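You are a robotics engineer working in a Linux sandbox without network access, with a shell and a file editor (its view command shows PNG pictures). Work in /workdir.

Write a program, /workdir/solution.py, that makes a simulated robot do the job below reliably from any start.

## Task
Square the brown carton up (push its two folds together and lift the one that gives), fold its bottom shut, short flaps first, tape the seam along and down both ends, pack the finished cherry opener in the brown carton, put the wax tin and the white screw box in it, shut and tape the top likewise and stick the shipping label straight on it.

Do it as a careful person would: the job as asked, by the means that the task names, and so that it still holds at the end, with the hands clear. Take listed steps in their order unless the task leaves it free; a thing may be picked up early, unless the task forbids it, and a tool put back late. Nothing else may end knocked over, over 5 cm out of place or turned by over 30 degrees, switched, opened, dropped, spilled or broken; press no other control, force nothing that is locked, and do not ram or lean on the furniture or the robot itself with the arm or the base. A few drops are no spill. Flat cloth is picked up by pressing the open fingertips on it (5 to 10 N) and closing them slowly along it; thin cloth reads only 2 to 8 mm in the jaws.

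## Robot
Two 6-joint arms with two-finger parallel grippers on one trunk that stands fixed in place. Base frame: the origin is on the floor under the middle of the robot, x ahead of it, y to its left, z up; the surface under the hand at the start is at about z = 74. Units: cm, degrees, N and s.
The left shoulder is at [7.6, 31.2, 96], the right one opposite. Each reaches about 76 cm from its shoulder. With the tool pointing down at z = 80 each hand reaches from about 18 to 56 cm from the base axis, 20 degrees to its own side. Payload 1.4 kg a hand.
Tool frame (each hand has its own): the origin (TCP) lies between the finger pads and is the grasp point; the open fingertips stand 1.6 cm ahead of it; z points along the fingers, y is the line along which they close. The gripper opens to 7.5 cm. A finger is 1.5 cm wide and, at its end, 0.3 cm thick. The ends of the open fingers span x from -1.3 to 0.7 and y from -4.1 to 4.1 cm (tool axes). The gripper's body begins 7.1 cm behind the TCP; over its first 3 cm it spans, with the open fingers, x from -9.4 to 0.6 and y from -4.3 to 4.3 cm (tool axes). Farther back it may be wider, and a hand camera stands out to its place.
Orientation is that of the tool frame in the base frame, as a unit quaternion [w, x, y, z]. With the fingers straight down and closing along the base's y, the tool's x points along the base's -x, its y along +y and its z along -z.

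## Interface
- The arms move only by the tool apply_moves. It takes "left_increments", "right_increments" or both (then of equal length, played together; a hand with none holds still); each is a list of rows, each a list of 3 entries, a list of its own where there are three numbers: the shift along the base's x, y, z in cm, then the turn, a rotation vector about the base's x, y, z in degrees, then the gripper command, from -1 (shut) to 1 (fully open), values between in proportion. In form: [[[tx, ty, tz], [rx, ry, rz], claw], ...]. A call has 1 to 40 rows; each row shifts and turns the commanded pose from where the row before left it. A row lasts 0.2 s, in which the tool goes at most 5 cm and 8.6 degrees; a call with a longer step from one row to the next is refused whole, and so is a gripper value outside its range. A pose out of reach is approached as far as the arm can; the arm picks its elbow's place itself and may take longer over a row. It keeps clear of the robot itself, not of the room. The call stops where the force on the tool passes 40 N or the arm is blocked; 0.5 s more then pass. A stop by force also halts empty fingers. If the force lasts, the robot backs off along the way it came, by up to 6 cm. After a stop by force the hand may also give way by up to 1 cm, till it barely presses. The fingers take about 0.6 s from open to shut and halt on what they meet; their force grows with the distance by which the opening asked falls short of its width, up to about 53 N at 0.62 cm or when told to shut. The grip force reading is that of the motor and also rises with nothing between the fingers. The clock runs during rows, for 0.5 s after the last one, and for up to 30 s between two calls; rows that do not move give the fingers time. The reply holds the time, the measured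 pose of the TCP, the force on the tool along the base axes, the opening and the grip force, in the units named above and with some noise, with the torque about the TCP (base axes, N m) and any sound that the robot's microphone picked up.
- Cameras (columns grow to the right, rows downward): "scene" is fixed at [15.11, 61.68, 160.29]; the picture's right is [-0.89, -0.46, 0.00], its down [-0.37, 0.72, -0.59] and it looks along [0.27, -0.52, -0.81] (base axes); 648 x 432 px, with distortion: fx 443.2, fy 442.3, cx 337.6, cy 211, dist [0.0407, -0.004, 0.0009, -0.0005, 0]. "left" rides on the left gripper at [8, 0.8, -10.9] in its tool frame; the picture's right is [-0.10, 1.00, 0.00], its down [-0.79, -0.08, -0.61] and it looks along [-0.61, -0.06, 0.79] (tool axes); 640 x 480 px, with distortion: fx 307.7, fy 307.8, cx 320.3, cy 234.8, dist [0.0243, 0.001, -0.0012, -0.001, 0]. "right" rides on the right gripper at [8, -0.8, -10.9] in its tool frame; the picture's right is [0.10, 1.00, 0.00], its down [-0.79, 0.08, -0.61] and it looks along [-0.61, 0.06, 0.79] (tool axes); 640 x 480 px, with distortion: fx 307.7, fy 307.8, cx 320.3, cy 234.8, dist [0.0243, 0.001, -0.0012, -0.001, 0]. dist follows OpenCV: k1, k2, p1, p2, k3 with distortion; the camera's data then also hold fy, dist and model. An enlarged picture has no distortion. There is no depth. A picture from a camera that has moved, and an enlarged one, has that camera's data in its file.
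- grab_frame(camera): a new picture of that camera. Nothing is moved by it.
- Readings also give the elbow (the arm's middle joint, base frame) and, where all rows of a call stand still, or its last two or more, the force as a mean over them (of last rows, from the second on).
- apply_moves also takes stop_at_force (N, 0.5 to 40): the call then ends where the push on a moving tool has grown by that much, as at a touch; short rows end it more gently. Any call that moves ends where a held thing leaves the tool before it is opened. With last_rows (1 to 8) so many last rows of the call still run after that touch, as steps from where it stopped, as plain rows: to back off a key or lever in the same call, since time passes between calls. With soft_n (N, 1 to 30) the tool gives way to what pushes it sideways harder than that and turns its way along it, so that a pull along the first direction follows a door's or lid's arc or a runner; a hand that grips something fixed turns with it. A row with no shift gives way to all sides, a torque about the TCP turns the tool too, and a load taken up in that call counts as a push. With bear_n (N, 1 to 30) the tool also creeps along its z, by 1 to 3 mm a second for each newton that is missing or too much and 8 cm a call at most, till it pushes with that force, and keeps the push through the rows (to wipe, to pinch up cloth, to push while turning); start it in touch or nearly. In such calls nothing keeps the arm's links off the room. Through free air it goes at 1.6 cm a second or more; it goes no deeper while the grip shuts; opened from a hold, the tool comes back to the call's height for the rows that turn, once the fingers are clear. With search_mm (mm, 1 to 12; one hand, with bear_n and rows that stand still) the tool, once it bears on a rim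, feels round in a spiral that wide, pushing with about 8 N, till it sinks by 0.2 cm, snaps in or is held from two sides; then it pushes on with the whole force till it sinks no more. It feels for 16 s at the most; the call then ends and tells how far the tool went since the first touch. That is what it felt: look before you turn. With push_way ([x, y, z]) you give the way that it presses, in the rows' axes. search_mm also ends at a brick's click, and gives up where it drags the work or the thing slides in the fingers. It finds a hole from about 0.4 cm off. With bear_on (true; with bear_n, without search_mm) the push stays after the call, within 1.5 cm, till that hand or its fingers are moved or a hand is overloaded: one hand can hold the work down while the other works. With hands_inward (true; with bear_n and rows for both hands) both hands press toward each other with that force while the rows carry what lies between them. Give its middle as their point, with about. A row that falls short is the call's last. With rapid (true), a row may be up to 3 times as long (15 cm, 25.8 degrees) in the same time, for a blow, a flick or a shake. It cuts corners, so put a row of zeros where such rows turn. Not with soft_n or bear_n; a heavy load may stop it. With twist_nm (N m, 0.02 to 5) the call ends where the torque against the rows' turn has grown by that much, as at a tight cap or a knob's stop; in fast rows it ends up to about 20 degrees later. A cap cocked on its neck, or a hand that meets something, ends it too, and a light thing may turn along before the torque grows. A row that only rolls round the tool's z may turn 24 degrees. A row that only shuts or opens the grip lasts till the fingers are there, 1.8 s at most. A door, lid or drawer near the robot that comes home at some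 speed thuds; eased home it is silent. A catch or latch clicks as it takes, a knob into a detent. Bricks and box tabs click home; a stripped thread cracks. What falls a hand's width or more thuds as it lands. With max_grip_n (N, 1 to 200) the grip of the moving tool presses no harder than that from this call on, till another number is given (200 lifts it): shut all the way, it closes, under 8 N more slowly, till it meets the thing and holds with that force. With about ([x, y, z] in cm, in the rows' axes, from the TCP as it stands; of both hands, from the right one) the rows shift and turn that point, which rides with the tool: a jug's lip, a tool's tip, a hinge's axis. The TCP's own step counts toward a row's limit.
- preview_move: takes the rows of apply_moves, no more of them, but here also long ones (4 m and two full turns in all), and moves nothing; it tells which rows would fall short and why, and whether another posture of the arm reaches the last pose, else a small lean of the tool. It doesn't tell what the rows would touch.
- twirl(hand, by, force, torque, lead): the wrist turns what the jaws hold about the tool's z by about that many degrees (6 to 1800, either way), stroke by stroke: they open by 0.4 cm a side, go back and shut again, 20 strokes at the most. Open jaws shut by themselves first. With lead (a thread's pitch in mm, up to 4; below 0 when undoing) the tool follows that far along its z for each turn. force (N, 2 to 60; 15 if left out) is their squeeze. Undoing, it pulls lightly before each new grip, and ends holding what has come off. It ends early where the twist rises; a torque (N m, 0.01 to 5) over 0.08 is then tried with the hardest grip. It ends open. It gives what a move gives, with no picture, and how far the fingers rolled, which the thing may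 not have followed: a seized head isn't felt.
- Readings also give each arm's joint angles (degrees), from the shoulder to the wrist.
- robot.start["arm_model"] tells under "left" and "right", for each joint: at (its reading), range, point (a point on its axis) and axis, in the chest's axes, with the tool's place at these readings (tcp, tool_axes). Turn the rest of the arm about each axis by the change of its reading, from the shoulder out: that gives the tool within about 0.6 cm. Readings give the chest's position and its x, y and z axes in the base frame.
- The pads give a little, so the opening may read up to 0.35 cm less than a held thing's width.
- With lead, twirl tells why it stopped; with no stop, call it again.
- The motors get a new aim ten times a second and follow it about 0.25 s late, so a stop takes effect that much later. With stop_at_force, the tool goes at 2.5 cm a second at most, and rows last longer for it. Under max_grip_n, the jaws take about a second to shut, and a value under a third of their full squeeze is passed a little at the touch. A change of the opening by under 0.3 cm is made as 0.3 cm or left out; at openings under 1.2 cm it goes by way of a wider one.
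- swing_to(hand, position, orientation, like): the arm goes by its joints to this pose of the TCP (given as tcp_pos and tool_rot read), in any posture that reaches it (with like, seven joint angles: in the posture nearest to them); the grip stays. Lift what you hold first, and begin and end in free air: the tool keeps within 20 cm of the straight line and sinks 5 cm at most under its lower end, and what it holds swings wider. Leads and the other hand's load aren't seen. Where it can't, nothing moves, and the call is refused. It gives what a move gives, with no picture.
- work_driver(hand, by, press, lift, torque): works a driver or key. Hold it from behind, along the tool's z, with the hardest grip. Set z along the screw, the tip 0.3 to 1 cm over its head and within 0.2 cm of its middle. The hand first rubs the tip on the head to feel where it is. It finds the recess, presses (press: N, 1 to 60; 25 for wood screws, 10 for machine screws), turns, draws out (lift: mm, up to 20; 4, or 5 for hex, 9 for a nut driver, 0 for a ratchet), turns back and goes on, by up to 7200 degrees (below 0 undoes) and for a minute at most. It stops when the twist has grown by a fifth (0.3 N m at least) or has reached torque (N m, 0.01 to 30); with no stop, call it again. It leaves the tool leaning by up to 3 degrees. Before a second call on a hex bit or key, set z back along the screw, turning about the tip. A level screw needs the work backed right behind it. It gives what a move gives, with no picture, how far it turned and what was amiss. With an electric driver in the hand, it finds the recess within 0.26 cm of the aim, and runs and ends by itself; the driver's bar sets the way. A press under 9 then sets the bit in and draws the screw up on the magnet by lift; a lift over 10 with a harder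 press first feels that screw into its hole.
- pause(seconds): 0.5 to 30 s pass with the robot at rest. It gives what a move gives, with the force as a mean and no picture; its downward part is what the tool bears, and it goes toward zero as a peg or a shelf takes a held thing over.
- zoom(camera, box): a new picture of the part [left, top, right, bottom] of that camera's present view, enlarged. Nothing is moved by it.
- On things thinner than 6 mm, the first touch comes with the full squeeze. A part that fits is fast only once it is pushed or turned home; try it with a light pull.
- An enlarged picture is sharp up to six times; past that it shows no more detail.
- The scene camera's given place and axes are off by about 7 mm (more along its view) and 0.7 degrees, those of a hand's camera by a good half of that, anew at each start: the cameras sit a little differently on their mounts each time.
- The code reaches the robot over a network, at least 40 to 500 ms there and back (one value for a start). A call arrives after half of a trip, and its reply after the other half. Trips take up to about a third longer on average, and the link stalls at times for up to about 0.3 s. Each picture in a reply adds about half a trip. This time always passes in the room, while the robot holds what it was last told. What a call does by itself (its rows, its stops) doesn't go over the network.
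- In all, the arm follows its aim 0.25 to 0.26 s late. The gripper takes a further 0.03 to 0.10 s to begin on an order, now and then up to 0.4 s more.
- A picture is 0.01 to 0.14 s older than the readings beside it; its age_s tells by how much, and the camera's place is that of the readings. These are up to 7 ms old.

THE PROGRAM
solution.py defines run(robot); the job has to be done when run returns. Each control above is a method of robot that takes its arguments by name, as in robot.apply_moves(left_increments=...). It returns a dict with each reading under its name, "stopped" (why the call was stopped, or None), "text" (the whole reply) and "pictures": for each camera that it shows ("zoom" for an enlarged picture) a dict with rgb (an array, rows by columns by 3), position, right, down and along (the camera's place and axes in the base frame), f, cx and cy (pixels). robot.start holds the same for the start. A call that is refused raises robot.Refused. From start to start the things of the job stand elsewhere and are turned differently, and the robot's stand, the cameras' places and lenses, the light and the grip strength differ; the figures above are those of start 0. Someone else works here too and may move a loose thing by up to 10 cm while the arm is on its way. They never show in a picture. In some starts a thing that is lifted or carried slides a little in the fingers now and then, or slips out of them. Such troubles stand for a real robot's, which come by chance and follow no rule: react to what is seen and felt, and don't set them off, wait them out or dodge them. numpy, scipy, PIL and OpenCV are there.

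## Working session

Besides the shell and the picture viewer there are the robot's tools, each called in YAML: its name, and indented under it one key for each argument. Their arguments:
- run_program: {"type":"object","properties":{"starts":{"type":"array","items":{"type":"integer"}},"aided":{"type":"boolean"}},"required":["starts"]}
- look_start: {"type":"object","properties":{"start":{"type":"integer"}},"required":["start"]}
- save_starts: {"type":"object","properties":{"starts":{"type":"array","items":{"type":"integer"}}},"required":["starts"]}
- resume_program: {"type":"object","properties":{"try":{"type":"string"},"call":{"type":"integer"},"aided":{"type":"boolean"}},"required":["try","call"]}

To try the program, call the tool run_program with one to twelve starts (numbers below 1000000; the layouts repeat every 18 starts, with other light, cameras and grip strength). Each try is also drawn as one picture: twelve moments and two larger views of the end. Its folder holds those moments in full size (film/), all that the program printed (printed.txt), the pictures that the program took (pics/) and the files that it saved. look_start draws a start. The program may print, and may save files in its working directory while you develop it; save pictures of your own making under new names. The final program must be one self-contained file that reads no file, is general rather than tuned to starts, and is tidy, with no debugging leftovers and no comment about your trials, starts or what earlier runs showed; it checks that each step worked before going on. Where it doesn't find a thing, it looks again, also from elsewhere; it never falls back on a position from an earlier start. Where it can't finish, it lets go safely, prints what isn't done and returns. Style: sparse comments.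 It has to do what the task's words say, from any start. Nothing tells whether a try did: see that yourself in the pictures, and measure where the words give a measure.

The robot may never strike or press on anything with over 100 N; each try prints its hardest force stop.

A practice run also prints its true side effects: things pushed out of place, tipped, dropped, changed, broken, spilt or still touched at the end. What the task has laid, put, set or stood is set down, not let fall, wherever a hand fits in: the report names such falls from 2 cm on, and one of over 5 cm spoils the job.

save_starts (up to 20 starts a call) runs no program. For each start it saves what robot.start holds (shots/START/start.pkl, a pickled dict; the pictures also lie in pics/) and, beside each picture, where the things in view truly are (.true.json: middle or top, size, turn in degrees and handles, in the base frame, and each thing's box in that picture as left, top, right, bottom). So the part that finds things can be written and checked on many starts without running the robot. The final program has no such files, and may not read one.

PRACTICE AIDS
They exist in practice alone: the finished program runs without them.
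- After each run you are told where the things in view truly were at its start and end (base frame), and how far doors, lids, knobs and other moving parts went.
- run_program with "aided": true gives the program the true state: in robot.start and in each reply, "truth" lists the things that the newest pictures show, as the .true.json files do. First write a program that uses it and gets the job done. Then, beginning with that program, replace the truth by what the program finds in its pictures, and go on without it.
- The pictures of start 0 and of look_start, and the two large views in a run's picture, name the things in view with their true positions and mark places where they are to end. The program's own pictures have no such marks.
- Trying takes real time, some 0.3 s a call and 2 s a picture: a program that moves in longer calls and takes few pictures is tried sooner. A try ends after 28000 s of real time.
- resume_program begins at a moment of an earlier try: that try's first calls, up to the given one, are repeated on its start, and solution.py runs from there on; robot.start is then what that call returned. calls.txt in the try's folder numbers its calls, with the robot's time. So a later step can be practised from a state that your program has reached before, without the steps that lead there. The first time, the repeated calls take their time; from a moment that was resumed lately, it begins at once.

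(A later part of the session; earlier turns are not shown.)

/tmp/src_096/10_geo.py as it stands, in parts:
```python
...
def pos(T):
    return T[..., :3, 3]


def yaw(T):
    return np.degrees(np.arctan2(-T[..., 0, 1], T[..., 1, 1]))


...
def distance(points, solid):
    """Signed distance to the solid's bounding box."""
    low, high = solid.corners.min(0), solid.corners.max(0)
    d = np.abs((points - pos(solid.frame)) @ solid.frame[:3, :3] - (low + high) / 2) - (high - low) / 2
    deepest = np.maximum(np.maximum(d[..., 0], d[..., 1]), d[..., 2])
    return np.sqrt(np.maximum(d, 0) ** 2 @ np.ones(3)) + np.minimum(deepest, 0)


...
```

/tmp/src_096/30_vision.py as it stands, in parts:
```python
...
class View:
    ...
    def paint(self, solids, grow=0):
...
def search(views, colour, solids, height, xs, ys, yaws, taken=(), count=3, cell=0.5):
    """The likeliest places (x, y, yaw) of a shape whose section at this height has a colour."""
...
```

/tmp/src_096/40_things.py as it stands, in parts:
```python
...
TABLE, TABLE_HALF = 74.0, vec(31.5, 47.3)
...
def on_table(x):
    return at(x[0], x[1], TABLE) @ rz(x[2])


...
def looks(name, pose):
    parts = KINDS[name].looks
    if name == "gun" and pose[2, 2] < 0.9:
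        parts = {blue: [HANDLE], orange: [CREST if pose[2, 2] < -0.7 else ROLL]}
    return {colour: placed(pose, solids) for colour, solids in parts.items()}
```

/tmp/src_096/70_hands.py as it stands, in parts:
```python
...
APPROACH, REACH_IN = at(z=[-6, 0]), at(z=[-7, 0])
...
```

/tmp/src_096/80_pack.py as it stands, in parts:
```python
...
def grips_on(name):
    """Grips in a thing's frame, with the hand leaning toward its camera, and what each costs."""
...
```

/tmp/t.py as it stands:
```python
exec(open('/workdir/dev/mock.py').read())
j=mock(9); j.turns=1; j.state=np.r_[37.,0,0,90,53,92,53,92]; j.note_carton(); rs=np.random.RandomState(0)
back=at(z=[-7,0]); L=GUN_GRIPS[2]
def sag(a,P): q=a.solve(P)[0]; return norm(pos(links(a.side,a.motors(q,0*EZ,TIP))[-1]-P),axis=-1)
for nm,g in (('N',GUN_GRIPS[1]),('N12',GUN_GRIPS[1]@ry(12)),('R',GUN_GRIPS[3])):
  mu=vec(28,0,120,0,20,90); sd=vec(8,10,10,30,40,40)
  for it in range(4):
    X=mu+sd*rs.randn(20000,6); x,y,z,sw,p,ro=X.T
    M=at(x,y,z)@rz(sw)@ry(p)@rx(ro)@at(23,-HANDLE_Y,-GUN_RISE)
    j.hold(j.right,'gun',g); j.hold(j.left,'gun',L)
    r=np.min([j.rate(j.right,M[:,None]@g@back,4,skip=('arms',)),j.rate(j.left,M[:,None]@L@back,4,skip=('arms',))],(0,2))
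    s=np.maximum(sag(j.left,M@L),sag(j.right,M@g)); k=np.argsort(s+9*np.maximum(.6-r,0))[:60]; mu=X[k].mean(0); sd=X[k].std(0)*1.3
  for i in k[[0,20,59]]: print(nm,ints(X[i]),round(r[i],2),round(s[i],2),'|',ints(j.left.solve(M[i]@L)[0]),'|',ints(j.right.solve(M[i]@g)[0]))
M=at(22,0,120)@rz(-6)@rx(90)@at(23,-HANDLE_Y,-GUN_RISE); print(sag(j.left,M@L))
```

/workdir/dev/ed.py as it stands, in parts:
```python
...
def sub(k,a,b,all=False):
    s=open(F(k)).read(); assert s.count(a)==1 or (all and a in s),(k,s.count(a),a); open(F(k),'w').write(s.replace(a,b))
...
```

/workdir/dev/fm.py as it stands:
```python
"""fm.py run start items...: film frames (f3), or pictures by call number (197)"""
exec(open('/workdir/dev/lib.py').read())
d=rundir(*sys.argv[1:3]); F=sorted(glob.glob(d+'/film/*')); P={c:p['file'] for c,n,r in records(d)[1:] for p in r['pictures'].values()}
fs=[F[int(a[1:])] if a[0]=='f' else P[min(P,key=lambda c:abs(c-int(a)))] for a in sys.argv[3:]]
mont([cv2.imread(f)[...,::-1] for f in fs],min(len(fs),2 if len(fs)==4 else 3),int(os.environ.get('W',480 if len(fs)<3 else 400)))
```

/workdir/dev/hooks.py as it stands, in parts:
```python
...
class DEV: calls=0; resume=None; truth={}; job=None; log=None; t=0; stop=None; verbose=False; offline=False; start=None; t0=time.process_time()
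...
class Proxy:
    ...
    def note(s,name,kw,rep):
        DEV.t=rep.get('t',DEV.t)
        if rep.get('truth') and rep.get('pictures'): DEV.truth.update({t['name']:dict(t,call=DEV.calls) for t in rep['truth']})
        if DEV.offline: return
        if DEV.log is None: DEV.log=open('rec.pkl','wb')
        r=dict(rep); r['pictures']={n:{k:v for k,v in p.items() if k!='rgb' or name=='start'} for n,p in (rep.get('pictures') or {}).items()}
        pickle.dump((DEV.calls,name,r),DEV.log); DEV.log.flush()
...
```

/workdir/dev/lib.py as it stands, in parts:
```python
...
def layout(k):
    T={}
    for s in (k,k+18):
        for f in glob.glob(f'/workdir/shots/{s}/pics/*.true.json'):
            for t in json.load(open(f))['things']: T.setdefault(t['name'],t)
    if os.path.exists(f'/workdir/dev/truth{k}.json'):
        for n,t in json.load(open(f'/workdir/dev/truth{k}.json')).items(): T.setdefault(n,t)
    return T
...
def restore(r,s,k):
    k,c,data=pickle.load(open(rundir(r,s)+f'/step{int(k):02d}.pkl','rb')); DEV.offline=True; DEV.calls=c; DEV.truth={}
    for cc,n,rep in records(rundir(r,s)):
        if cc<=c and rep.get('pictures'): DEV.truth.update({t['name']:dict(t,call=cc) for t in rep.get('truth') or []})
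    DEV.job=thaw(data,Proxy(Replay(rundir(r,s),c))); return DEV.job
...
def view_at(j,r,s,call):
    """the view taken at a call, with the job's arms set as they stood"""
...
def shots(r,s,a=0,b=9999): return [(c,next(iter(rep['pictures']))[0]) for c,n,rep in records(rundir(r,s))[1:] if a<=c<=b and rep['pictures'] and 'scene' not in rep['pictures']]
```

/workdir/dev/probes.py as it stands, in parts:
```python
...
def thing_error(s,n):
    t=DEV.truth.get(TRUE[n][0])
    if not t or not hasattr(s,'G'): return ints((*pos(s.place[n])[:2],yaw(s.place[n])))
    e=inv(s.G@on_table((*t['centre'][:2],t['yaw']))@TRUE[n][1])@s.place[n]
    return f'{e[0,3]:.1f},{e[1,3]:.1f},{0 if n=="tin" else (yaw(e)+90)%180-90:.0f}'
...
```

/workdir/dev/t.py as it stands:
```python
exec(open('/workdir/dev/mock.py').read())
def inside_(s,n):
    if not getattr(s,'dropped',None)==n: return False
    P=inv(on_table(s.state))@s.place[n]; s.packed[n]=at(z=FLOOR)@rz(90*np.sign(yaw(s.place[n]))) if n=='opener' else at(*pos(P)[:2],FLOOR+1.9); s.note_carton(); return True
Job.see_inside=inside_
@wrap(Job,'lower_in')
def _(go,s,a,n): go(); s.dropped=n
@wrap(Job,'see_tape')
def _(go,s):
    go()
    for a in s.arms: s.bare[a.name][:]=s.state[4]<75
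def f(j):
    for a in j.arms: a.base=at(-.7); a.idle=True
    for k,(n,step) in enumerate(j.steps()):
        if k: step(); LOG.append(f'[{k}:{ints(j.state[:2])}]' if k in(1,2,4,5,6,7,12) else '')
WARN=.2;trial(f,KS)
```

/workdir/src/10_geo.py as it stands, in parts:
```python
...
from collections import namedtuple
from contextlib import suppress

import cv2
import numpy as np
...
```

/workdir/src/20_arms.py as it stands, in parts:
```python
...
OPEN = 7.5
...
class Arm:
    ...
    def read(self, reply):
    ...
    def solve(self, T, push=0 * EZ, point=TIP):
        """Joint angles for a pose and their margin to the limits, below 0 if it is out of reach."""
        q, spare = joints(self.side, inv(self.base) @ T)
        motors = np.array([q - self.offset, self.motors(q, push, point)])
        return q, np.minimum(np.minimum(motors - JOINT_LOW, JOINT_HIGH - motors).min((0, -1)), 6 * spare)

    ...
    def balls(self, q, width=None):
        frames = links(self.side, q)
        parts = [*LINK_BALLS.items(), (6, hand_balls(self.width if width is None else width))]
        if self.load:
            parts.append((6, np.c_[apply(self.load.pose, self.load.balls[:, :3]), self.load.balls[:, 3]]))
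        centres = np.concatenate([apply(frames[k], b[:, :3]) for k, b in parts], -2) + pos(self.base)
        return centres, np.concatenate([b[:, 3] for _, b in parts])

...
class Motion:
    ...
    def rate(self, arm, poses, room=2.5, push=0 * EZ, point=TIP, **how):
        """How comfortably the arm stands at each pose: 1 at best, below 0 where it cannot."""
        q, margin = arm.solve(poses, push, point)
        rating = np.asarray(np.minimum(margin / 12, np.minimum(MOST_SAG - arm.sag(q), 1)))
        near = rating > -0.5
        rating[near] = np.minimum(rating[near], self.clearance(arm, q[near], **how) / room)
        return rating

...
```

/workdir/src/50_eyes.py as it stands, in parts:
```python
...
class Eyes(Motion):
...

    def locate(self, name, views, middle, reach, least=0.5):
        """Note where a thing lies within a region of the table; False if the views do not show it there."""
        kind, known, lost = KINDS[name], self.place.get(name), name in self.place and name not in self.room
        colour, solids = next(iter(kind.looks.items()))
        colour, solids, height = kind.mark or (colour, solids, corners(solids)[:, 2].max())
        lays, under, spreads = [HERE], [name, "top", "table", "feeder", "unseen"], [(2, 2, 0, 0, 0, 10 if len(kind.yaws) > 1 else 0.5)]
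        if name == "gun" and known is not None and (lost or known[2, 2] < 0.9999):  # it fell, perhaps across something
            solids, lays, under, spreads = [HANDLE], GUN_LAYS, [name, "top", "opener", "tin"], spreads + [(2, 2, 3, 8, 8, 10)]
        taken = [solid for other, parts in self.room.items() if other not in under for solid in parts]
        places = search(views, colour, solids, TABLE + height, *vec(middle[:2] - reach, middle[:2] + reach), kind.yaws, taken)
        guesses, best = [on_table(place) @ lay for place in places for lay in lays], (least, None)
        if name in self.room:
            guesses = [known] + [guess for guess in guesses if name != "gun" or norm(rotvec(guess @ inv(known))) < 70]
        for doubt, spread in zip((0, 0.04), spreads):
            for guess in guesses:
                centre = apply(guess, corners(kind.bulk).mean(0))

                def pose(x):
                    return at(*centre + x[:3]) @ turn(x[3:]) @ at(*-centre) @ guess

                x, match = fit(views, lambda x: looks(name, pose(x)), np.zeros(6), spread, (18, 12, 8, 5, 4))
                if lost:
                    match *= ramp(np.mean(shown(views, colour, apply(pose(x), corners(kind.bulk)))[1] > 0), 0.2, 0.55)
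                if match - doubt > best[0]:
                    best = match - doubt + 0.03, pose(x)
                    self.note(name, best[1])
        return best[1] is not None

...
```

View /workdir/dev/m.png

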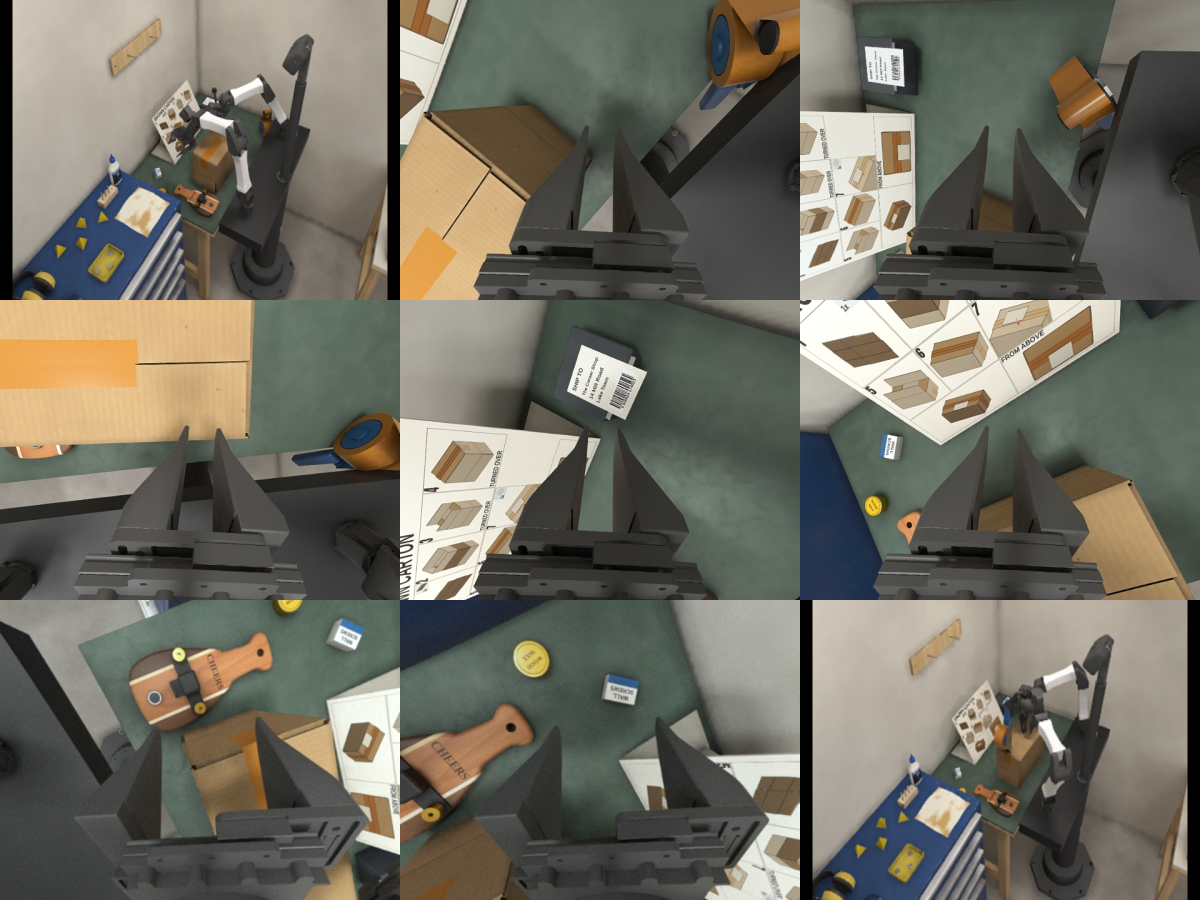

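```bash
cd /workdir && (dev/both dev/t.py > /tmp/mock1.txt 2>&1 &) ; cat > dev/t5.py <<'E'
exec(open('/workdir/dev/lib.py').read())
for k in range(18):
    T=layout(k)
    print(k,*[f"{n[:9]} {T[n]['centre'][0]:.0f},{T[n]['centre'][1]:.0f},{T[n]['yaw']:.0f}" for n in ('shipping label','leaflet','wax tin','white screw box','blue tape gun','finished cherry opener') if n in T],sep=' | ')
E
dev/py dev/t5.py; grep -h "^found" runs/0[89]*/printed.txt | cut -c1-170; grep -c . /dev/null; grep -H "locate label" runs/0[89]*/printed.txt | cut -c6-80
```

```text
0 | shipping  68,-42,-106 | leaflet 76,-9,-93 | wax tin 68,18,78 | white scr 70,29,-77 | blue tape 45,-48,10 | finished  47,24,175
1 | shipping  54,-35,-85 | leaflet 56,8,-89 | wax tin 48,42,-175 | white scr 49,34,23 | blue tape 30,-38,10 | finished  27,33,-180
2 | shipping  76,-35,-105 | leaflet 73,-3,-91 | wax tin 61,27,-13 | white scr 73,37,-45 | blue tape 45,-38,10 | finished  42,32,-177
3 | shipping  56,-46,-56 | leaflet 61,-13,-90 | wax tin 59,26,79 | white scr 54,17,-101 | blue tape 30,-48,10 | finished  32,24,-175
4 | shipping  60,-44,-90 | leaflet 68,-12,-90 | wax tin 63,22,-179 | white scr 63,31,-32 | blue tape 35,-48,10 | finished  34,24,180
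5 | shipping  76,-30,-125 | leaflet 73,1,-94 | wax tin 69,30,39 | white scr 77,39,-104 | blue tape 45,-33,10 | finished  44,42,-179
6 | shipping  64,-37,-98 | leaflet 69,-4,-83 | wax tin 57,32,-9 | white scr 70,27,-30 | blue tape 40,-38,10 | finished  37,37,177
7 | shipping  60,-39,-90 | leaflet 68,-7,-90 | wax tin 62,25,-37 | white scr 54,-6,114 | blue tape 35,-43,10 | finished  42,32,-2
8 | shipping  62,-35,-93 | leaflet 59,-2,-85 | wax tin 58,39,-120 | white scr 52,27,43 | blue tape 30,-38,10 | finished  30,34,179
9 | shipping  64,-29,-90 | wax tin 60,28,12 | white scr 69,40,-148 | blue tape 40,-33,10 | finished  39,39,180
10 | shipping  65,-46,-81 | leaflet 64,-12,-97 | wax tin 50,25,150 | white scr 63,28,23 | blue tape 35,-48,10 | finished  31,22,-179
11 | shipping  77,-39,-85 | leaflet 76,-9,-90 | wax tin 67,32,132 | white scr 66,17,-1 | blue tape 45,-43,10 | finished  46,30,179
12 | shipping  60,-34,-90 | leaflet 68,-2,-90 | wax tin 61,24,100 | white scr 62,38,-37 | blue tape 35,-38,10 | finished  34,34,180
13 | shipping  64,-44,-90 | leaflet 73,-12,-90 | wax tin 59,30,144 | white scr 59,1,-70 | blue tape 40,-48,10 | finished  39,24,180
14 | shipping  63,-39,-77 | leaflet 70,-8,-90 | wax tin 60,29,-141 | white scr 64,19,111 | blue tape 40,-43,10 | finished  40,31,174
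15 | shipping  69,-33,-74 | leaflet 71,1,-89 | wax tin 69,33,88 | white scr 74,41,-51 | blue tape 45,-33,10 | finished  45,42,179
16 | shipping  72,-36,-66 | leaflet 73,-0,-89 | wax tin 68,38,-147 | white scr 57,31,116 | blue tape 40,-38,10 | finished  37,38,-179
17 | shipping  64,-39,-90 | wax tin 59,36,-170 | white scr 69,25,140 | blue tape 40,-43,10 | finished  39,29,180
found [45.4 -11.3 0.2] lea 0.5,-0.1,-1 gun -0.1,0.3,0 ope 0.4,0.4,-1 tin 0.1,-0.0,0 lab -0.0,-0.4,-1 box 0.1,0.4,-50
found [29.5 -3.6 6.5] lea 0.2,0.1,1 gun 0.7,0.4,1 ope -0.3,0.3,0 tin 0.1,-0.2,0 lab 0.1,0.2,0 box -0.0,0.5,0
found [45.6 3.3 -3. ] lea 0.3,-0.2,-0 gun 0.1,0.1,0 ope 0.2,0.3,-1 tin -0.2,0.1,0 lab 0.2,0.1,-1 box 0.2,-0.5,-15
found [33.1 -6. -0.5] lea 0.2,0.0,-0 gun 0.4,0.3,1 ope -0.1,-0.2,0 tin -0.1,0.1,0 lab -1.9,-1.8,-90 box 0.2,-0.0,3
found [45.4 -11.3 0.1] lea 0.5,0.1,-1 gun 0.0,0.5,1 ope 0.4,0.5,-1 tin 0.1,-0.1,0 lab 0.0,-0.1,-1 box 0.1,0.7,-71
found [29.3 -3.6 6.4] lea 0.3,0.0,1 gun 0.7,0.5,2 ope -0.1,0.3,0 tin -0.0,-0.2,0 lab 0.2,0.1,-0 box 0.0,0.3,0
found [45.6 3.3 -3.1] lea 0.2,-0.2,-0 gun 0.1,0.2,1 ope 0.2,0.2,-1 tin -0.2,-0.0,0 lab 0.3,0.3,-0 box 0.4,-0.3,-29
found [33.1 -6.1 -0.3] lea 0.2,0.0,-0 gun 0.3,0.3,1 ope -0.2,-0.0,-0 tin -0.0,-0.1,0 lab -2.1,-1.8,90 box 0.1,0.0,1
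found [44.9 -5.1 -7.2] lea 0.4,0.1,0 gun 0.6,0.3,1 ope -0.3,0.1,0 tin -0.3,0.0,0 lab 0.3,0.1,-0 box -0.7,0.6,87
found [31.5 -15.9 11.9] lea 0.3,0.2,1 gun 0.6,0.2,1 ope -0.2,0.3,-0 tin 0.3,0.3,0 lab 0.4,0.1,0 box -0.2,-0.4,-4
found [34.1 -11.3 -0.4] lea 0.3,0.2,-0 gun 0.3,0.2,1 ope 0.2,0.4,0 tin 0.1,-0.2,0 lab 0.1,-0.1,0 box -0.3,0.5,-1
found [45.6 3.3 -3. ] lea 0.3,-0.2,-0 gun 0.1,0.1,0 ope 0.2,0.2,-1 tin -0.2,0.0,0 lab 0.0,0.0,-1 box 0.2,-0.3,-14
found [40.2 -7.2 6.8] lea 0.4,0.3,-0 gun 0.8,0.6,2 ope -0.4,0.2,-0 tin -0.3,0.2,0 lab 0.4,0.4,0 box -0.6,0.1,1
found [33.2 -6. -0.3] lea 0.2,0.0,-0 gun 0.4,0.3,1 ope -0.1,-0.2,0 tin -0.2,-0.1,0 lab -0.1,0.0,-0 box 0.1,-0.0,2
found [34. -15.7 -3.8] lea 0.2,0.0,-1 gun 0.1,0.3,0 ope 0.2,0.6,-1 tin -0.3,-0.4,0 lab -0.2,-0.1,-1 box 0.8,0.1,3
found [40.1 -4.6 13.8] lea 0.3,0.1,-1 gun 0.5,0.5,2 ope 0.1,0.2,1 tin 0.1,-0.2,0 lab 0.1,-0.2,0 box -0.3,-0.0,5
found [34.4 -1.2 -0.6] lea 0.3,-0.1,-0 gun 0.5,0.4,2 ope -0.0,0.2,-1 tin -0.1,0.1,0 lab -0.1,-0.1,0 box 0.6,0.5,85
found [40.3 -11.4 0.2] lea 0.3,-0.0,-1 gun 0.2,0.4,1 ope 0.2,0.3,0 tin 0.1,-0.3,0 lab 0.0,-0.2,-0 box -0.7,0.7,-86
found [31. -6.2 4.7] lea 0.2,-0.2,-0 gun 0.1,0.4,1 ope 0.4,0.4,-1 tin -0.1,0.5,0 lab -0.2,-0.3,-1 box 0.2,-0.2,-1
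found [39.7 4.4 -0.3] lea 0.5,-0.1,-0 ope -0.0,0.1,-1 tin -0.0,-0.0,0 lab -0.4,-0.9,2 box 0.1,-0.0,2 gun 0.0,-0.8,0
found [33.9 -15.8 -3.5] lea 0.2,0.0,-1 gun -0.0,0.1,-0 ope 0.4,0.4,-2 tin -0.2,-0.3,0 lab -0.1,0.0,-1 box 0.5,0.0,2
found [29.6 -3.6 6.5] lea 0.2,0.3,1 gun 0.7,0.5,2 ope -0.2,0.3,0 tin 0.1,-0.3,0 lab 0.3,0.2,-0 box -0.1,0.4,1
found [35.2 -6.8 -3.8] lea 0.5,0.2,0 gun 0.7,0.5,2 ope 0.0,0.1,-1 tin 0.2,-0.3,0 lab 0.4,0.1,0 box 0.4,0.3,-71
found [42.2 2.4 1.7] lea 0.5,0.3,0 gun 0.4,0.5,2 ope -0.1,0.1,-0 tin 0.2,0.2,0 lab -0.4,0.1,-0 box -0.8,0.8,90
found [43.3 -4.6 12.3] lea 0.5,-0.0,-0 gun 0.6,0.5,2 ope -0.2,0.2,-1 tin 0.2,-0.2,0 lab 0.4,0.1,-0 box 0.1,0.1,1
found [40.2 -6.4 -0.7] lea 0.2,0.2,-0 gun 0.4,0.5,2 ope 0.1,0.2,-0 tin -0.2,-0.1,0 lab 0.1,0.1,0 box 0.3,0.4,-84
found [30.4 30.2 78.5] [-1. -0.3 -0.1] [0.1 0. -1. ] {'centre': [31.2, 29.6, 79.4], 'yaw': -166.0, 'tilt': 171, 'call': 198}
found [31.2 31.5 79.5] [-0.9 -0.4 -0. ] [-0. 0. -1.] {'centre': [32.0, 30.6, 79.6], 'yaw': -160.0, 'tilt': 170, 'call': 198}
found [31.5 -16.1 11.7] lea 0.2,0.3,1 gun 0.6,0.2,1 ope -0.2,0.4,0 tin 0.5,0.2,0 lab 0.3,0.1,0 box -0.1,-0.5,-3
found [45.7 3.3 -2.7] lea 0.3,-0.2,0 gun -0.1,0.4,1 ope 0.2,0.2,-2 tin -0.3,0.0,0 lab -0.1,-0.2,0 box 0.3,0.1,-9
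found [40.3 -7.2 6.9] lea 0.5,0.3,-0 gun 0.7,0.7,2 ope -0.2,0.2,-0 tin -0.2,0.3,0 lab 0.2,0.4,1 box -0.4,0.1,-1
found [39.2 3.4 -1.2] lea 0.5,-0.1,-0 gun 0.4,0.1,1 ope -0.0,0.2,-1 tin -0.0,0.0,0 lab -0.0,-0.1,0 box 0.1,0.0,-1
found [33.9 -15.7 -3.8] lea 0.2,0.1,-1 gun 0.2,0.4,1 ope 0.3,0.4,-1 tin -0.2,-0.2,0 box 0.4,-0.1,1 lab -27.5,88.6,-13
found [40.1 -6.5 -0.7] lea 0.2,0.1,-0 gun 0.4,0.5,2 ope 0.2,0.2,-0 tin -0.2,-0.1,0 lab -0.1,-0.2,-0 box 0.4,0.6,-87
0
080_start14/printed.txt:#518 locate label 0.5,-0.1,0
081_start14/printed.txt:#522 locate label 0.4,-0.0,0
083_start0/printed.txt:#676 locate label 0.1,-0.2,-1
084_start2/printed.txt:#702 locate label 0.2,0.2,-0
084_start4/printed.txt:#672 locate label 0.1,-0.3,-0
084_start7/printed.txt:#746 locate label 0.3,-0.1,0
089_start11/printed.txt:#644 locate label 0.1,-0.3,-0
089_start12/printed.txt:#654 locate label 0.3,-0.2,0
089_start13/printed.txt:#660 locate label -0.0,-0.6,-0
089_start8/printed.txt:#636 locate label -0.2,-0.5,-1
090_start37/printed.txt:#672 locate label 0.3,0.1,-0
090_start50/printed.txt:#641 locate label 0.4,-0.1,0
090_start51/printed.txt:#666 locate label 0.4,-0.1,0
090_start52/printed.txt:#705 locate label 0.6,0.6,-0
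090_start71/printed.txt:#627 locate label 0.1,-0.3,-0
096_start117/printed.txt:#678 locate label 0.5,-0.1,0
096_start118/printed.txt:#40 locate label False
096_start118/printed.txt:#42 locate label False
096_start118/printed.txt:#44 locate label False
096_start118/printed.txt:#46 locate label False
096_start118/printed.txt:#48 locate label 21 38 -2
```

```bash
cd /workdir && cat dev/ed.py && cat > /tmp/e.py <<'E'
exec(open('/workdir/dev/ed.py').read())
sub(10,"from contextlib import suppress\n","from contextlib import suppress\nfrom copy import copy\n")
sub(50,'''    def locate(self, name''','''    def against_table(self, view):
        """A view without the walls, the floor and the leaflet, which are all pale."""
        view, top = copy(view), looks("table", self.place["table"])[green]
        view.hidden = view.hidden | ~view.paint(top) | view.paint(self.room.get("leaflet", []))
        return view

    def locate(self, name''')
sub(50,'''        places = search(views, colour, solids, TABLE + height''','''        plain = [self.against_table(view) for view in views] if name in ("label", "box") else views
        places = search(plain, colour, solids, TABLE + height''')
E
python3 /tmp/e.py; cat > dev/t5.py <<'E'
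exec(open('/workdir/dev/lib.py').read())
import functools
records=functools.lru_cache(2)(records)
for d in sorted(glob.glob('/workdir/runs/0[89]*')):
    r,s=re.findall(r'(\d+)_start(\d+)',d)[0]
    if int(r)<83 or not os.path.exists(d+'/step00.pkl') or not os.path.exists(d+'/step01.pkl'): continue
    j=restore(r,s,1); T=dict(DEV.truth); V=[view_at(j,r,s,c) for c,_ in shots(r,s)[:16]]; DEV.truth=T
    out=[]
    for n in ('label','box'): j.place.pop(n); j.room.pop(n)
    j.room.pop('feeder')
    for n in ('label','box'):
        M=[]; old=fit
        def fit(*a,**k): x=old(*a,**k); M.append(round(x[1],2)); return x
        ok=j.locate(n,V,pos(j.place['table']),TABLE_HALF+1,0.45); fit=old
        out+=[n,ok and thing_error(j,n),*M]
    print(r,s,int(s)%18,*out,flush=True)
E
timeout 550 dev/py dev/t5.py; cat /tmp/mock1.txt
```

```text
import glob
def F(k): return glob.glob(f'/workdir/src/{k}_*.py')[0] if isinstance(k,int) else '/workdir/dev/'+k
def sub(k,a,b,all=False):
    s=open(F(k)).read(); assert s.count(a)==1 or (all and a in s),(k,s.count(a),a); open(F(k),'w').write(s.replace(a,b))
def redef(k,name,text):
    """replace a def (method or function) by name"""
    import re
    s=open(F(k)).read(); m=re.search(r'^( *)def '+name+r'\(.*\n(?:(?:\1 +.*)?\n)*',s,re.M); assert m,name
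    old=m.group(0); tail=old[len(old.rstrip('\n')):]
    open(F(k),'w').write(s[:m.start()]+(text.strip('\n')+tail if text else '')+s[m.end():])
083 0 0 label 0.0,-0.1,-1 0.84 0.5 0.82 box 0.1,0.7,-71 0.54 0.14 0.56
083 1 1 label 0.2,0.1,-0 0.82 0.83 0.79 box 0.0,0.3,-1 0.91 0.1 0.45
083 5 5 label 0.3,0.3,-0 0.57 0.56 0.51 box 0.0,-0.2,-16 0.62 0.22 0.73
083 7 7 label -0.1,0.1,0 0.97 0.31 0.3 box 0.1,0.0,1 0.82 0.36 0.32
084 2 2 label 0.3,0.1,-0 0.79 0.79 0.77 box -0.7,0.6,87 0.61 0.22 0.28
084 3 3 label 0.4,0.1,0 0.92 0.5 0.47 box -0.2,-0.4,-4 0.93 0.23 0.08
084 4 4 label 0.1,-0.1,0 0.96 0.96 0.96 box -0.3,0.5,-1 0.89 0.58 0.21
084 5 5 label 0.0,0.0,-1 0.61 0.61 0.61 box 0.2,-0.3,-14 0.83 0.26 0.57
084 6 6 label 0.5,0.4,0 0.85 0.91 0.61 box -0.6,0.1,1 0.86 0.48 0.21
084 7 7 label -0.1,0.0,-0 0.88 0.84 0.9 box 0.1,-0.1,1 0.82 0.07 0.08
089 10 10 label -0.2,-0.1,-1 0.59 0.59 0.33 box 0.8,0.1,3 0.81 0.17 0.76
089 11 11 label 0.1,-0.2,0 0.78 0.58 0.78 box -0.3,-0.0,5 0.91 0.22 0.2
089 12 12 label -0.1,-0.1,0 0.87 0.87 0.87 box 0.6,0.5,85 0.54 0.14 0.1
089 13 13 label 0.0,-0.2,-0 0.68 0.42 0.55 box -0.1,0.4,-68 0.47 0.3 0.51
089 8 8 label -0.2,-0.3,-1 0.94 0.94 0.94 box 0.2,-0.2,-1 1.01 0.14 0.15
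089 9 9 label -0.4,-0.9,2 0.67 0.68 0.66 box 0.1,-0.0,2 0.91 0.63 0.13
090 10 10 label -0.1,0.0,-1 0.7 0.71 0.7 box 0.5,0.0,2 0.82 0.2 0.81
090 37 1 label 0.3,0.2,-0 0.93 0.96 0.94 box -0.1,0.4,1 0.87 0.26 0.16
090 50 14 label 0.4,0.1,0 0.96 0.59 0.57 box 0.4,0.3,-71 0.52 0.02 0.21
090 51 15 label -0.0,0.1,-0 0.66 0.69 0.65 box -0.8,0.8,90 0.64 0.14 0.17
090 52 16 label 0.4,0.1,-0 0.92 0.9 0.65 box 0.1,0.1,1 1.0 0.17 0.49
090 71 17 label 0.1,0.1,0 0.84 0.83 0.61 box 0.3,0.4,-84 0.64 0.19 0.5
096 111 3 label 0.3,0.1,0 1.01 0.5 1.01 box -0.1,-0.5,-3 0.95 0.25 0.93
096 113 5 label -0.2,-0.2,1 0.66 0.64 0.65 box 0.3,0.1,-9 0.81 0.16 0.23
096 114 6 label 0.2,0.4,1 0.83 0.87 0.81 box -0.4,0.1,-0 0.84 0.47 0.21
096 117 9 label -0.0,-0.1,0 0.88 0.88 0.88 box 0.1,0.0,-1 0.95 0.16 0.95
096 118 10 label -0.2,0.1,-1 0.58 0.39 0.34 box 0.4,-0.1,1 0.83 0.14 0.85
096 125 17 label -0.0,-0.2,-0 0.82 0.39 0.83 box 0.4,0.6,-87 0.61 0.56 0.57
```

```bash
cd /workdir; cat /tmp/mock1.txt | cut -c1-200; grep -h "locate box" runs/0[89]*/printed.txt | awk '{printf "%s ", $4}'; echo; sed -n '/== 7/,$p' runs/096_start113/printed.txt | cut -c1-170 | head -40; cat dev/t.py
```

```text
0 [1:35 -12] [2:35 -1]  [4:35 -1] [5:35 0] [6:40 -6] [7:37 -2] [12:40 6] | 1383s cpu49
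1 [1:31 -1] carry0.2(self@1)(gun@0) [2:35 0]  [4:35 0] pick:r0.2(gun@1) [5:35 0] [6:35 0] [7:35 0] prop_poses:r-0.0(leaflet@0) [12:36 6] | 1336s cpu45
2 [1:35 -5] [2:36 0]  [4:36 0] [5:36 0] [6:40 -6] [7:37 0] [12:42 2] | 1337s cpu38
3 [1:35 -10] carry0.1(joint@3 q3)(joint@7 q4) [2:34 -2]  [4:37 -2] [5:37 0] carry0.1(joint@0 q4)(self@10) [6:40 -6] [7:37 -2] [12:40 0] | 1405s cpu54
4 [1:42 -9] [2:40 -6]  [4:37 -2] [5:37 0] [6:37 -6] [7:37 -2] [12:42 0] | 1407s cpu49
5 [1:36 -1] [2:37 0]  [4:37 0] [5:41 4] [6:37 3] [7:37 0] put:l0.2(top@2) [12:42 2] | 1357s cpu44
6 [1:33 -1] [2:37 -3]  [4:37 0] [5:37 0] [6:37 -6] [7:37 0] [12:42 2] | 1353s cpu72
7 [1:32 -5] [2:37 -3]  [4:37 0] [5:37 0] [6:37 -3] [7:37 0] [12:42 2] | 1423s cpu58
8 [1:32 0] carry0.1(opener@0)(self@0) [2:32 0]  [4:36 0] pick:r0.2(gun@1) [5:36 0] carry-0.0(joint@0 q4)(joint@3 q4) [6:34 0] [7:34 0] [12:38 6] | 1336s cpu48
9 [1:33 0] [2:37 0]  [4:37 0] [5:41 4] [6:37 0] [7:37 0] [12:42 2] | 1334s cpu45
10 [1:36 -10] [2:37 -4]  [4:37 -4] [5:34 -2] [6:40 -4] [7:37 -4] [12:42 0] | 1389s cpu49
11 [1:35 -7] [2:37 0]  [4:37 0] [5:37 0] [6:40 -6] [7:37 0] [12:42 2] | 1333s cpu33
12 [1:42 0] [2:40 3]  [4:37 0] [5:37 0] carry0.1(opener@10)(gun@10) [6:40 0] [7:37 0] [12:42 2] | 1310s cpu46
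13 [1:33 -13] [2:40 -6]  [4:37 -2] [5:37 0] [6:40 -6] [7:37 -2] [12:42 0] | 1416s cpu52
14 [1:32 -6] [2:37 -6]  [4:37 0] [5:37 0] [6:40 -6] [7:37 0] [12:42 2] | 1335s cpu47
15 [1:37 0] [2:37 0]  [4:37 0] [5:41 4] [6:37 3] [7:37 0] put:l0.2(top@2) [12:42 2] | 1382s cpu70
16 [1:41 0] [2:41 0]  [4:37 0] [5:37 0] [6:37 -6] [7:37 0] [12:42 2] | 1322s cpu54
17 [1:33 -9] [2:37 -6]  [4:37 0] [5:37 0] [6:40 -6] [7:37 0] [12:42 2] | 1359s cpu50
-0.0,0.6,-0 0.4,1.3,3 0.4,1.2,2 -0.1,0.5,-1 0.3,0.3,0 0.1,0.2,-1 -0.4,0.4,0 -0.0,1.1,2 -0.1,0.3,0 -0.7,-0.2,-0 -0.3,-0.2,-0 0.0,0.3,-1 False 0.1,0.3,-1 False -0.0,0.2,-1 False 0.1,0.3,-1 -0.0,-0.1,-0 -0.3,0.5,1 -0.2,0.4,-3 -0.4,0.5,2 -0.5,0.2,-1 -0.2,0.7,1 -0.3,0.6,1 -0.2,-0.3,-0 0.2,-0.1,1 0.1,-0.3,0 0.0,-0.1,1 0.4,0.2,1 False 0.4,-0.1,0 0.4,-0.0,0 -0.0,0.5,-1 0.2,0.2,-1 0.2,0.3,0 0.5,-0.0,-0 0.1,0.1,-0 0.5,-0.2,-1 0.3,-0.2,-1 0.1,0.6,0 0.0,0.5,0 -0.2,-0.4,-1 0.2,-0.2,-1 0.1,0.3,-0 -0.1,1.2,2 0.1,0.5,0 0.4,-0.3,0 0.5,-0.1,0 -0.1,-0.4,0 -0.4,-0.6,-0 -1.0,-0.2,-0 -0.7,-0.1,-0 -0.2,0.6,0 -0.0,0.4,1 -0.4,-0.3,-0 -0.8,-0.3,-0 
== 7 pack the opener #389 t967 cpu33
#393 see k-1 [34.4 -0.1 0.3] 90 0 0 0 0 d [-0. -0.1 -0.3] m0.93/1 | e [-0.1 0. -0.6] 90 1 0 0 0 tilt 90
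#402 see k-1 [37.4 0.2 0.1] 89 0 -1 1 0 d [0.4 0.2 0.1] m0.94/1 | e [-0.1 0.3 -0.2] 90 1 0 0 0 tilt 90
#404 locate opener 0.2,0.4,-1
#406 locate opener -0.1,0.6,-1
#412 picked opener l t0 y0 w3.8 0 0 4 [-0.5 -0.2 -1.7]
#416 see k-1 [37.6 -0. 0.1] 90 0 0 1 0 d [0.2 -0.2 -0. ] m0.99/1 | e [0.1 0.1 -0.2] 90 1 0 0 0 tilt 90
#417 load l [0.2 0. 0.6] [0.1 1. 0. ] m0.87
#433 packed [0. 0. 0.7] -90 [0.1 -1.2 2.8] yaw 91 tilt 0 age 0
== 8 put the tin in #434 t1062 cpu36
#436 locate tin 0.5,-0.2,0
#438 locate tin 0.8,-0.4,0
#438 !! the left hand has no room to work choose<pick<take_up<pack
#443 locate tin 0.4,-0.1,0
#443 !! the left hand has no room to work choose<pick<take_up<pack
#448 locate tin 0.2,-0.2,0
#448 !! the left hand has no room to work choose<pick<take_up<pack
#453 locate tin 0.2,-0.4,0
#453 !! the left hand has no room to work choose<pick<take_up<pack
#458 locate tin 0.4,-0.1,0
#458 !! the left hand has no room to work choose<pick<take_up<pack
                                                                                                                                                                          
exec(open('/workdir/dev/mock.py').read())
def inside_(s,n):
    if not getattr(s,'dropped',None)==n: return False
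    P=inv(on_table(s.state))@s.place[n]; s.packed[n]=at(z=FLOOR)@rz(90*np.sign(yaw(s.place[n]))) if n=='opener' else at(*pos(P)[:2],FLOOR+1.9); s.note_carton(); return True
Job.see_inside=inside_
@wrap(Job,'lower_in')
def _(go,s,a,n): go(); s.dropped=n
@wrap(Job,'see_tape')
def _(go,s):
    go()
    for a in s.arms: s.bare[a.name][:]=s.state[4]<75
def f(j):
    for a in j.arms: a.base=at(-.7); a.idle=True
    for k,(n,step) in enumerate(j.steps()):
        if k: step(); LOG.append(f'[{k}:{ints(j.state[:2])}]' if k in(1,2,4,5,6,7,12) else '')
WARN=.2;trial(f,KS)
```

```bash
cd /workdir && cat dev/mock.py; cat > dev/t5.py <<'E'
exec(open('/workdir/dev/lib.py').read())
j=restore(96,113,8); print(pos(j.place['tin']),pos(j.place['box']),pos(j.place['leaflet']),yaw(j.place['leaflet']),j.left.offset,pos(j.left.base))
for P in ((77.8,25.3),(75,25.3),(77.8,29),(79,31)):
    j.note('tin',on_table((*P,0))); G,c=grips_on('tin'); a=j.left
    W=(j.place['tin']@G)[:,None]@APPROACH; r=j.rate(a,W,1.5,width=OPEN,skip=("arms",),touch=("top",'tin')).min(1)
    for k in np.argsort(-r)[:3]:
        q,m=a.solve(W[k]); C,R=a.balls(q,OPEN)
        print(P,round(r[k],2),'cost',round(c[k],2),'tilt',round(np.degrees(np.arccos(-G[k][2,2]))),round(yaw(G[k])),pos(G[k]),m,q[1],{n:round(min((distance(C,s)-R).min() for s in S),1) for n,S in j.room.items() if min((distance(C,s)-R).min() for s in S)<1.5})
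E
dev/py dev/t5.py;  dev/py dev/fm.py 96 113 436 438
```

```text
exec(open('/workdir/dev/lib.py').read())
DEV.offline=True; say=lambda *a: None
class Mock:
    def __init__(s):
        s.P={n:links(k,vec(5+5*k,-25,95,55,0,0))[-1] for n,k in(('left',1),('right',-1))}; s.w={'left':7.5,'right':7.5}; s.rows=s.thick=0; s.job=None; s.start=s.rep(); s.worst=(9,)
    def rep(s):
        r=dict(stopped=None,text='',pictures={})
        for n,P in s.P.items():
            q=Rotation.from_matrix(P[:3,:3]).as_quat(); r[n+'_tool_rot']=[q[3],*q[:3]]; r[n+'_tcp_pos']=pos(P); r[n+'_opening']=s.w[n]
            r['pictures'][n]=dict(f=307,cx=4,cy=3,rgb=np.zeros((6,8,3),np.uint8),position=apply(P,vec(8,0,-10.9)),right=along(P,EY),along=along(P,vec(-.61,0,.79)))
        return r
    def apply_moves(s,**k):
        for a in s.job.arms:
            s.P[a.name]=a.goal; s.w[a.name]=max(a.width,HEFTS[a.load.name].widths[0] if a.load else s.thick)
        s.rows+=max(len(v) for n,v in k.items() if 'incr' in n)+3; return dict(s.rep(),sent=[a.goal for a in s.job.arms],heard='rip')
    def pause(s,**k): return s.rep()
def world(k):
    T=layout(k); W={}
    def F(n): return on_table((*T[n]['centre'][:2],T[n]['yaw']))
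    g=F('blue tape gun')
    W['table']=g@rz(-10)@at(11.1,36.85); W['gun']=g@at(14.1,-5.1)
    W['leaflet']=F('leaflet')@rz(90)@at(-9.65) if 'leaflet' in T else g@rz(-10)@at(23,36)
    W['opener']=F('finished cherry opener')@rz(180); W['tin']=F('wax tin'); W['label']=F('shipping label')@rz(90); W['box']=F('white screw box')
    c=T['brown carton']; return W,vec(*apply(on_table((*c['centre'][:2],c['yaw']+90)),-8.2*EY)[:2],c['yaw']+90)
LOG=[]
def mock(k):
    r=Mock(); j=r.job=DEV.job=Job(r); W,c=world(k)
    for n,P in W.items(): j.note(n,P)
    j.room['top']=[TABLE_TOP]; j.room['feeder']=placed(W['label'],[FEEDER]); j.state=np.r_[c,FLAT,0,0,0,0]; j.note_carton(); j.home=W['gun']
    return j
Job.snap=lambda s,a: None
Job.fit_carton=lambda s,v,state,turns,*a,**k: (state.copy(),1)
Job.locate=lambda s,*a,**k: True
Job.see_load=lambda s,*a: None
Job.see_label=lambda s: True
Mock.Refused=KeyError
def _grasp(s,arm,name,old=Job.grasp):
    s.robot.thick=HEFTS[name].widths[0]; old(s,arm,name); s.robot.thick=0
Job.grasp=_grasp
def shown(v,c,p): return np.zeros(p.shape[:-1])+(np.arange(len(p))<2)[:,None],np.ones(p.shape[:-1])
@wrap(Job,'hand_over')
def _(go,s,g,*a):
    go(); t=s.other(g); r=s.rate(t,t.goal[None],skip=('arms',))[0]
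    if r<WARN or os.environ.get('HO'): LOG.append(f'ho{r:.1f} {ints(t.q)}')
@wrap(Job,'carry')
def _(go,s,spot,turns):
    r,ways=s.plan_carry(s.state[:3],spot,turns)
    if r<WARN: LOG.append(f'carry{r:.1f}'+''.join(why(s,a,P,push=F,skip=('carton','arms'),width=OPEN) for a,P,F in ways))
    go()
def choose(s,arm,ways,cost=0,**how):
    r,k=s.best(arm,ways,cost,**how); name=sys._getframe(1).f_code.co_name
    if r<WARN: LOG.append(f'{name}:{arm.name[0]}{r:.1f}'+why(s,arm,ways[k],**how))
    return k
def why(s,arm,P,skip=(),room=2.5,push=0*EZ,point=TIP,**how):
    P=P.reshape(-1,4,4); q,m=arm.solve(P,push,point); c={n:s.clearance(arm,q,skip=[x for x in list(s.room)+['arms'] if x!=n],**how)/room for n in ['self']+list(s.room)+['arms'] if n not in skip}; c['joint']=m/12
    n=min(c,key=lambda n:c[n].min()); i=c[n].argmin(); return f'({n}@{i}'+(f' q{np.minimum(q[i]-JOINT_LOW,JOINT_HIGH-q[i]).argmin()+1}' if n=='joint' else '')+')'
Motion.choose=choose; WARN=.5
_move=Motion.move
def move(s,*ways,**o):
    name=sys._getframe(1).f_code.co_name
    for a,P,F,p in ways:
        how=dict(skip=['carton','arms']+SKIP+(list(HEFTS) if name in('pick','grip','put') else []),touch=list(s.room),room=1.5,push=F,point=p); r=s.rate(a,P,**how).min()
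        if r<WARN-.4: LOG.append(f'{name}>{a.name[0]}{r:.1f}'+why(s,a,P,**how))
    _move(s,*ways,**o)
Motion.move=move; SKIP=[]
def trial(f,ks=range(18)):
    for k in ks:
        j=mock(k); LOG.clear(); t=time.time()
        try: f(j)
        except Trouble as e: LOG.append(f'!! {e} '+'<'.join(x.name for x in traceback.extract_tb(e.__traceback__)[:1:-1]))
        print(k,' '.join(dict.fromkeys(map(str,LOG))),f'| {j.robot.rows*.2:.0f}s cpu{time.time()-t:.0f}',flush=True)
KS=[int(a) for a in sys.argv[1:]] or range(18)
[67.5 29.5 74. ] [75.5 38.7 74. ] [62.6  0.9 74. ] -3.2348420583264144 [-0.2 -0.3  1.   0.9 -0.5 -1.7] [0.  0.6 0.2]
(77.8, 25.3) -0.58 cost 4.46 tilt 54 -28 [-1.8  0.9  2.3] [18.  -6.9] [  0.7  92.   13.8  23.9 -22.9  17.9] {'top': np.float64(0.5), 'leaflet': np.float64(-1.0), 'tin': np.float64(0.7)}
(77.8, 25.3) -0.64 cost 2.46 tilt 54 -21 [-0.9  0.4  2.3] [19.4 -7.7] [ -1.   92.2  13.8  21.7 -16.1  12.1] {'top': np.float64(0.5), 'leaflet': np.float64(-1.9), 'tin': np.float64(0.6)}
(77.8, 25.3) -0.85 cost 4.36 tilt 48 -14 [-1.9  0.5  2. ] [ 15.3 -10.2] [-2.4 90.9 13.8 27.9 -8.6  7.8] {'top': np.float64(0.6), 'leaflet': np.float64(-2.2), 'tin': np.float64(0.8)}
(75, 25.3) -0.27 cost 4.46 tilt 54 -35 [-1.6  1.1  2.3] [25.5  3.5] [  2.1  83.4  30.9  18.  -29.2  23.9] {'top': np.float64(0.4), 'leaflet': np.float64(-0.4), 'tin': np.float64(0.0)}
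(75, 25.3) -0.43 cost 4.46 tilt 54 -42 [-1.5  1.3  2.3] [14.  -5.2] [  3.2  91.4  13.8  30.7 -35.   30.6] {'top': np.float64(0.5), 'leaflet': np.float64(0.6), 'tin': np.float64(0.3)}
(75, 25.3) -0.55 cost 4.36 tilt 48 -35 [-1.6  1.1  2. ] [13.2 -6.6] [  1.2  90.4  13.8  34.  -26.1  26.1] {'top': np.float64(0.5), 'leaflet': np.float64(-1.0), 'tin': np.float64(0.5)}
(77.8, 29) 0.29 cost 4.46 tilt 54 0 [-2.   0.   2.3] [33.   3.7] [-1.5 83.9 31.4 10.7  1.2 -0.9] {'top': np.float64(0.4), 'leaflet': np.float64(0.9), 'tin': np.float64(0.8)}
(77.8, 29) 0.26 cost 4.46 tilt 54 -7 [-2.   0.2  2.3] [32.2  3.1] [ 0.  84.5 30.1 11.6 -5.7  4.1] {'top': np.float64(0.4), 'leaflet': np.float64(1.3), 'tin': np.float64(0.6)}
(77.8, 29) 0.08 cost 4.46 tilt 54 -14 [-1.9  0.5  2.3] [29.   0.9] [  1.5  88.   22.7  16.3 -12.5   9.3] {'top': np.float64(0.4), 'tin': np.float64(0.5), 'box': np.float64(1.3)}
(79, 31) -0.43 cost 4.46 tilt 54 -7 [-2.   0.2  2.3] [24.6 -5.2] [ 1.9 92.4 13.8 20.2 -7.2  5.3] {'top': np.float64(0.5), 'tin': np.float64(0.8), 'box': np.float64(-0.0)}
(79, 31) -0.43 cost 4.46 tilt 54 0 [-2.   0.   2.3] [25.9 -5.2] [ 0.4 92.5 13.8 19.8 -0.3  0.2] {'top': np.float64(0.5), 'tin': np.float64(0.9), 'box': np.float64(0.1)}
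(79, 31) -0.43 cost 4.46 tilt 54 7 [-2.  -0.2  2.3] [24.8 -5.2] [-1.1 92.4 13.8 20.1  6.5 -4.8] {'top': np.float64(0.5), 'tin': np.float64(0.8), 'box': np.float64(0.4)}
```

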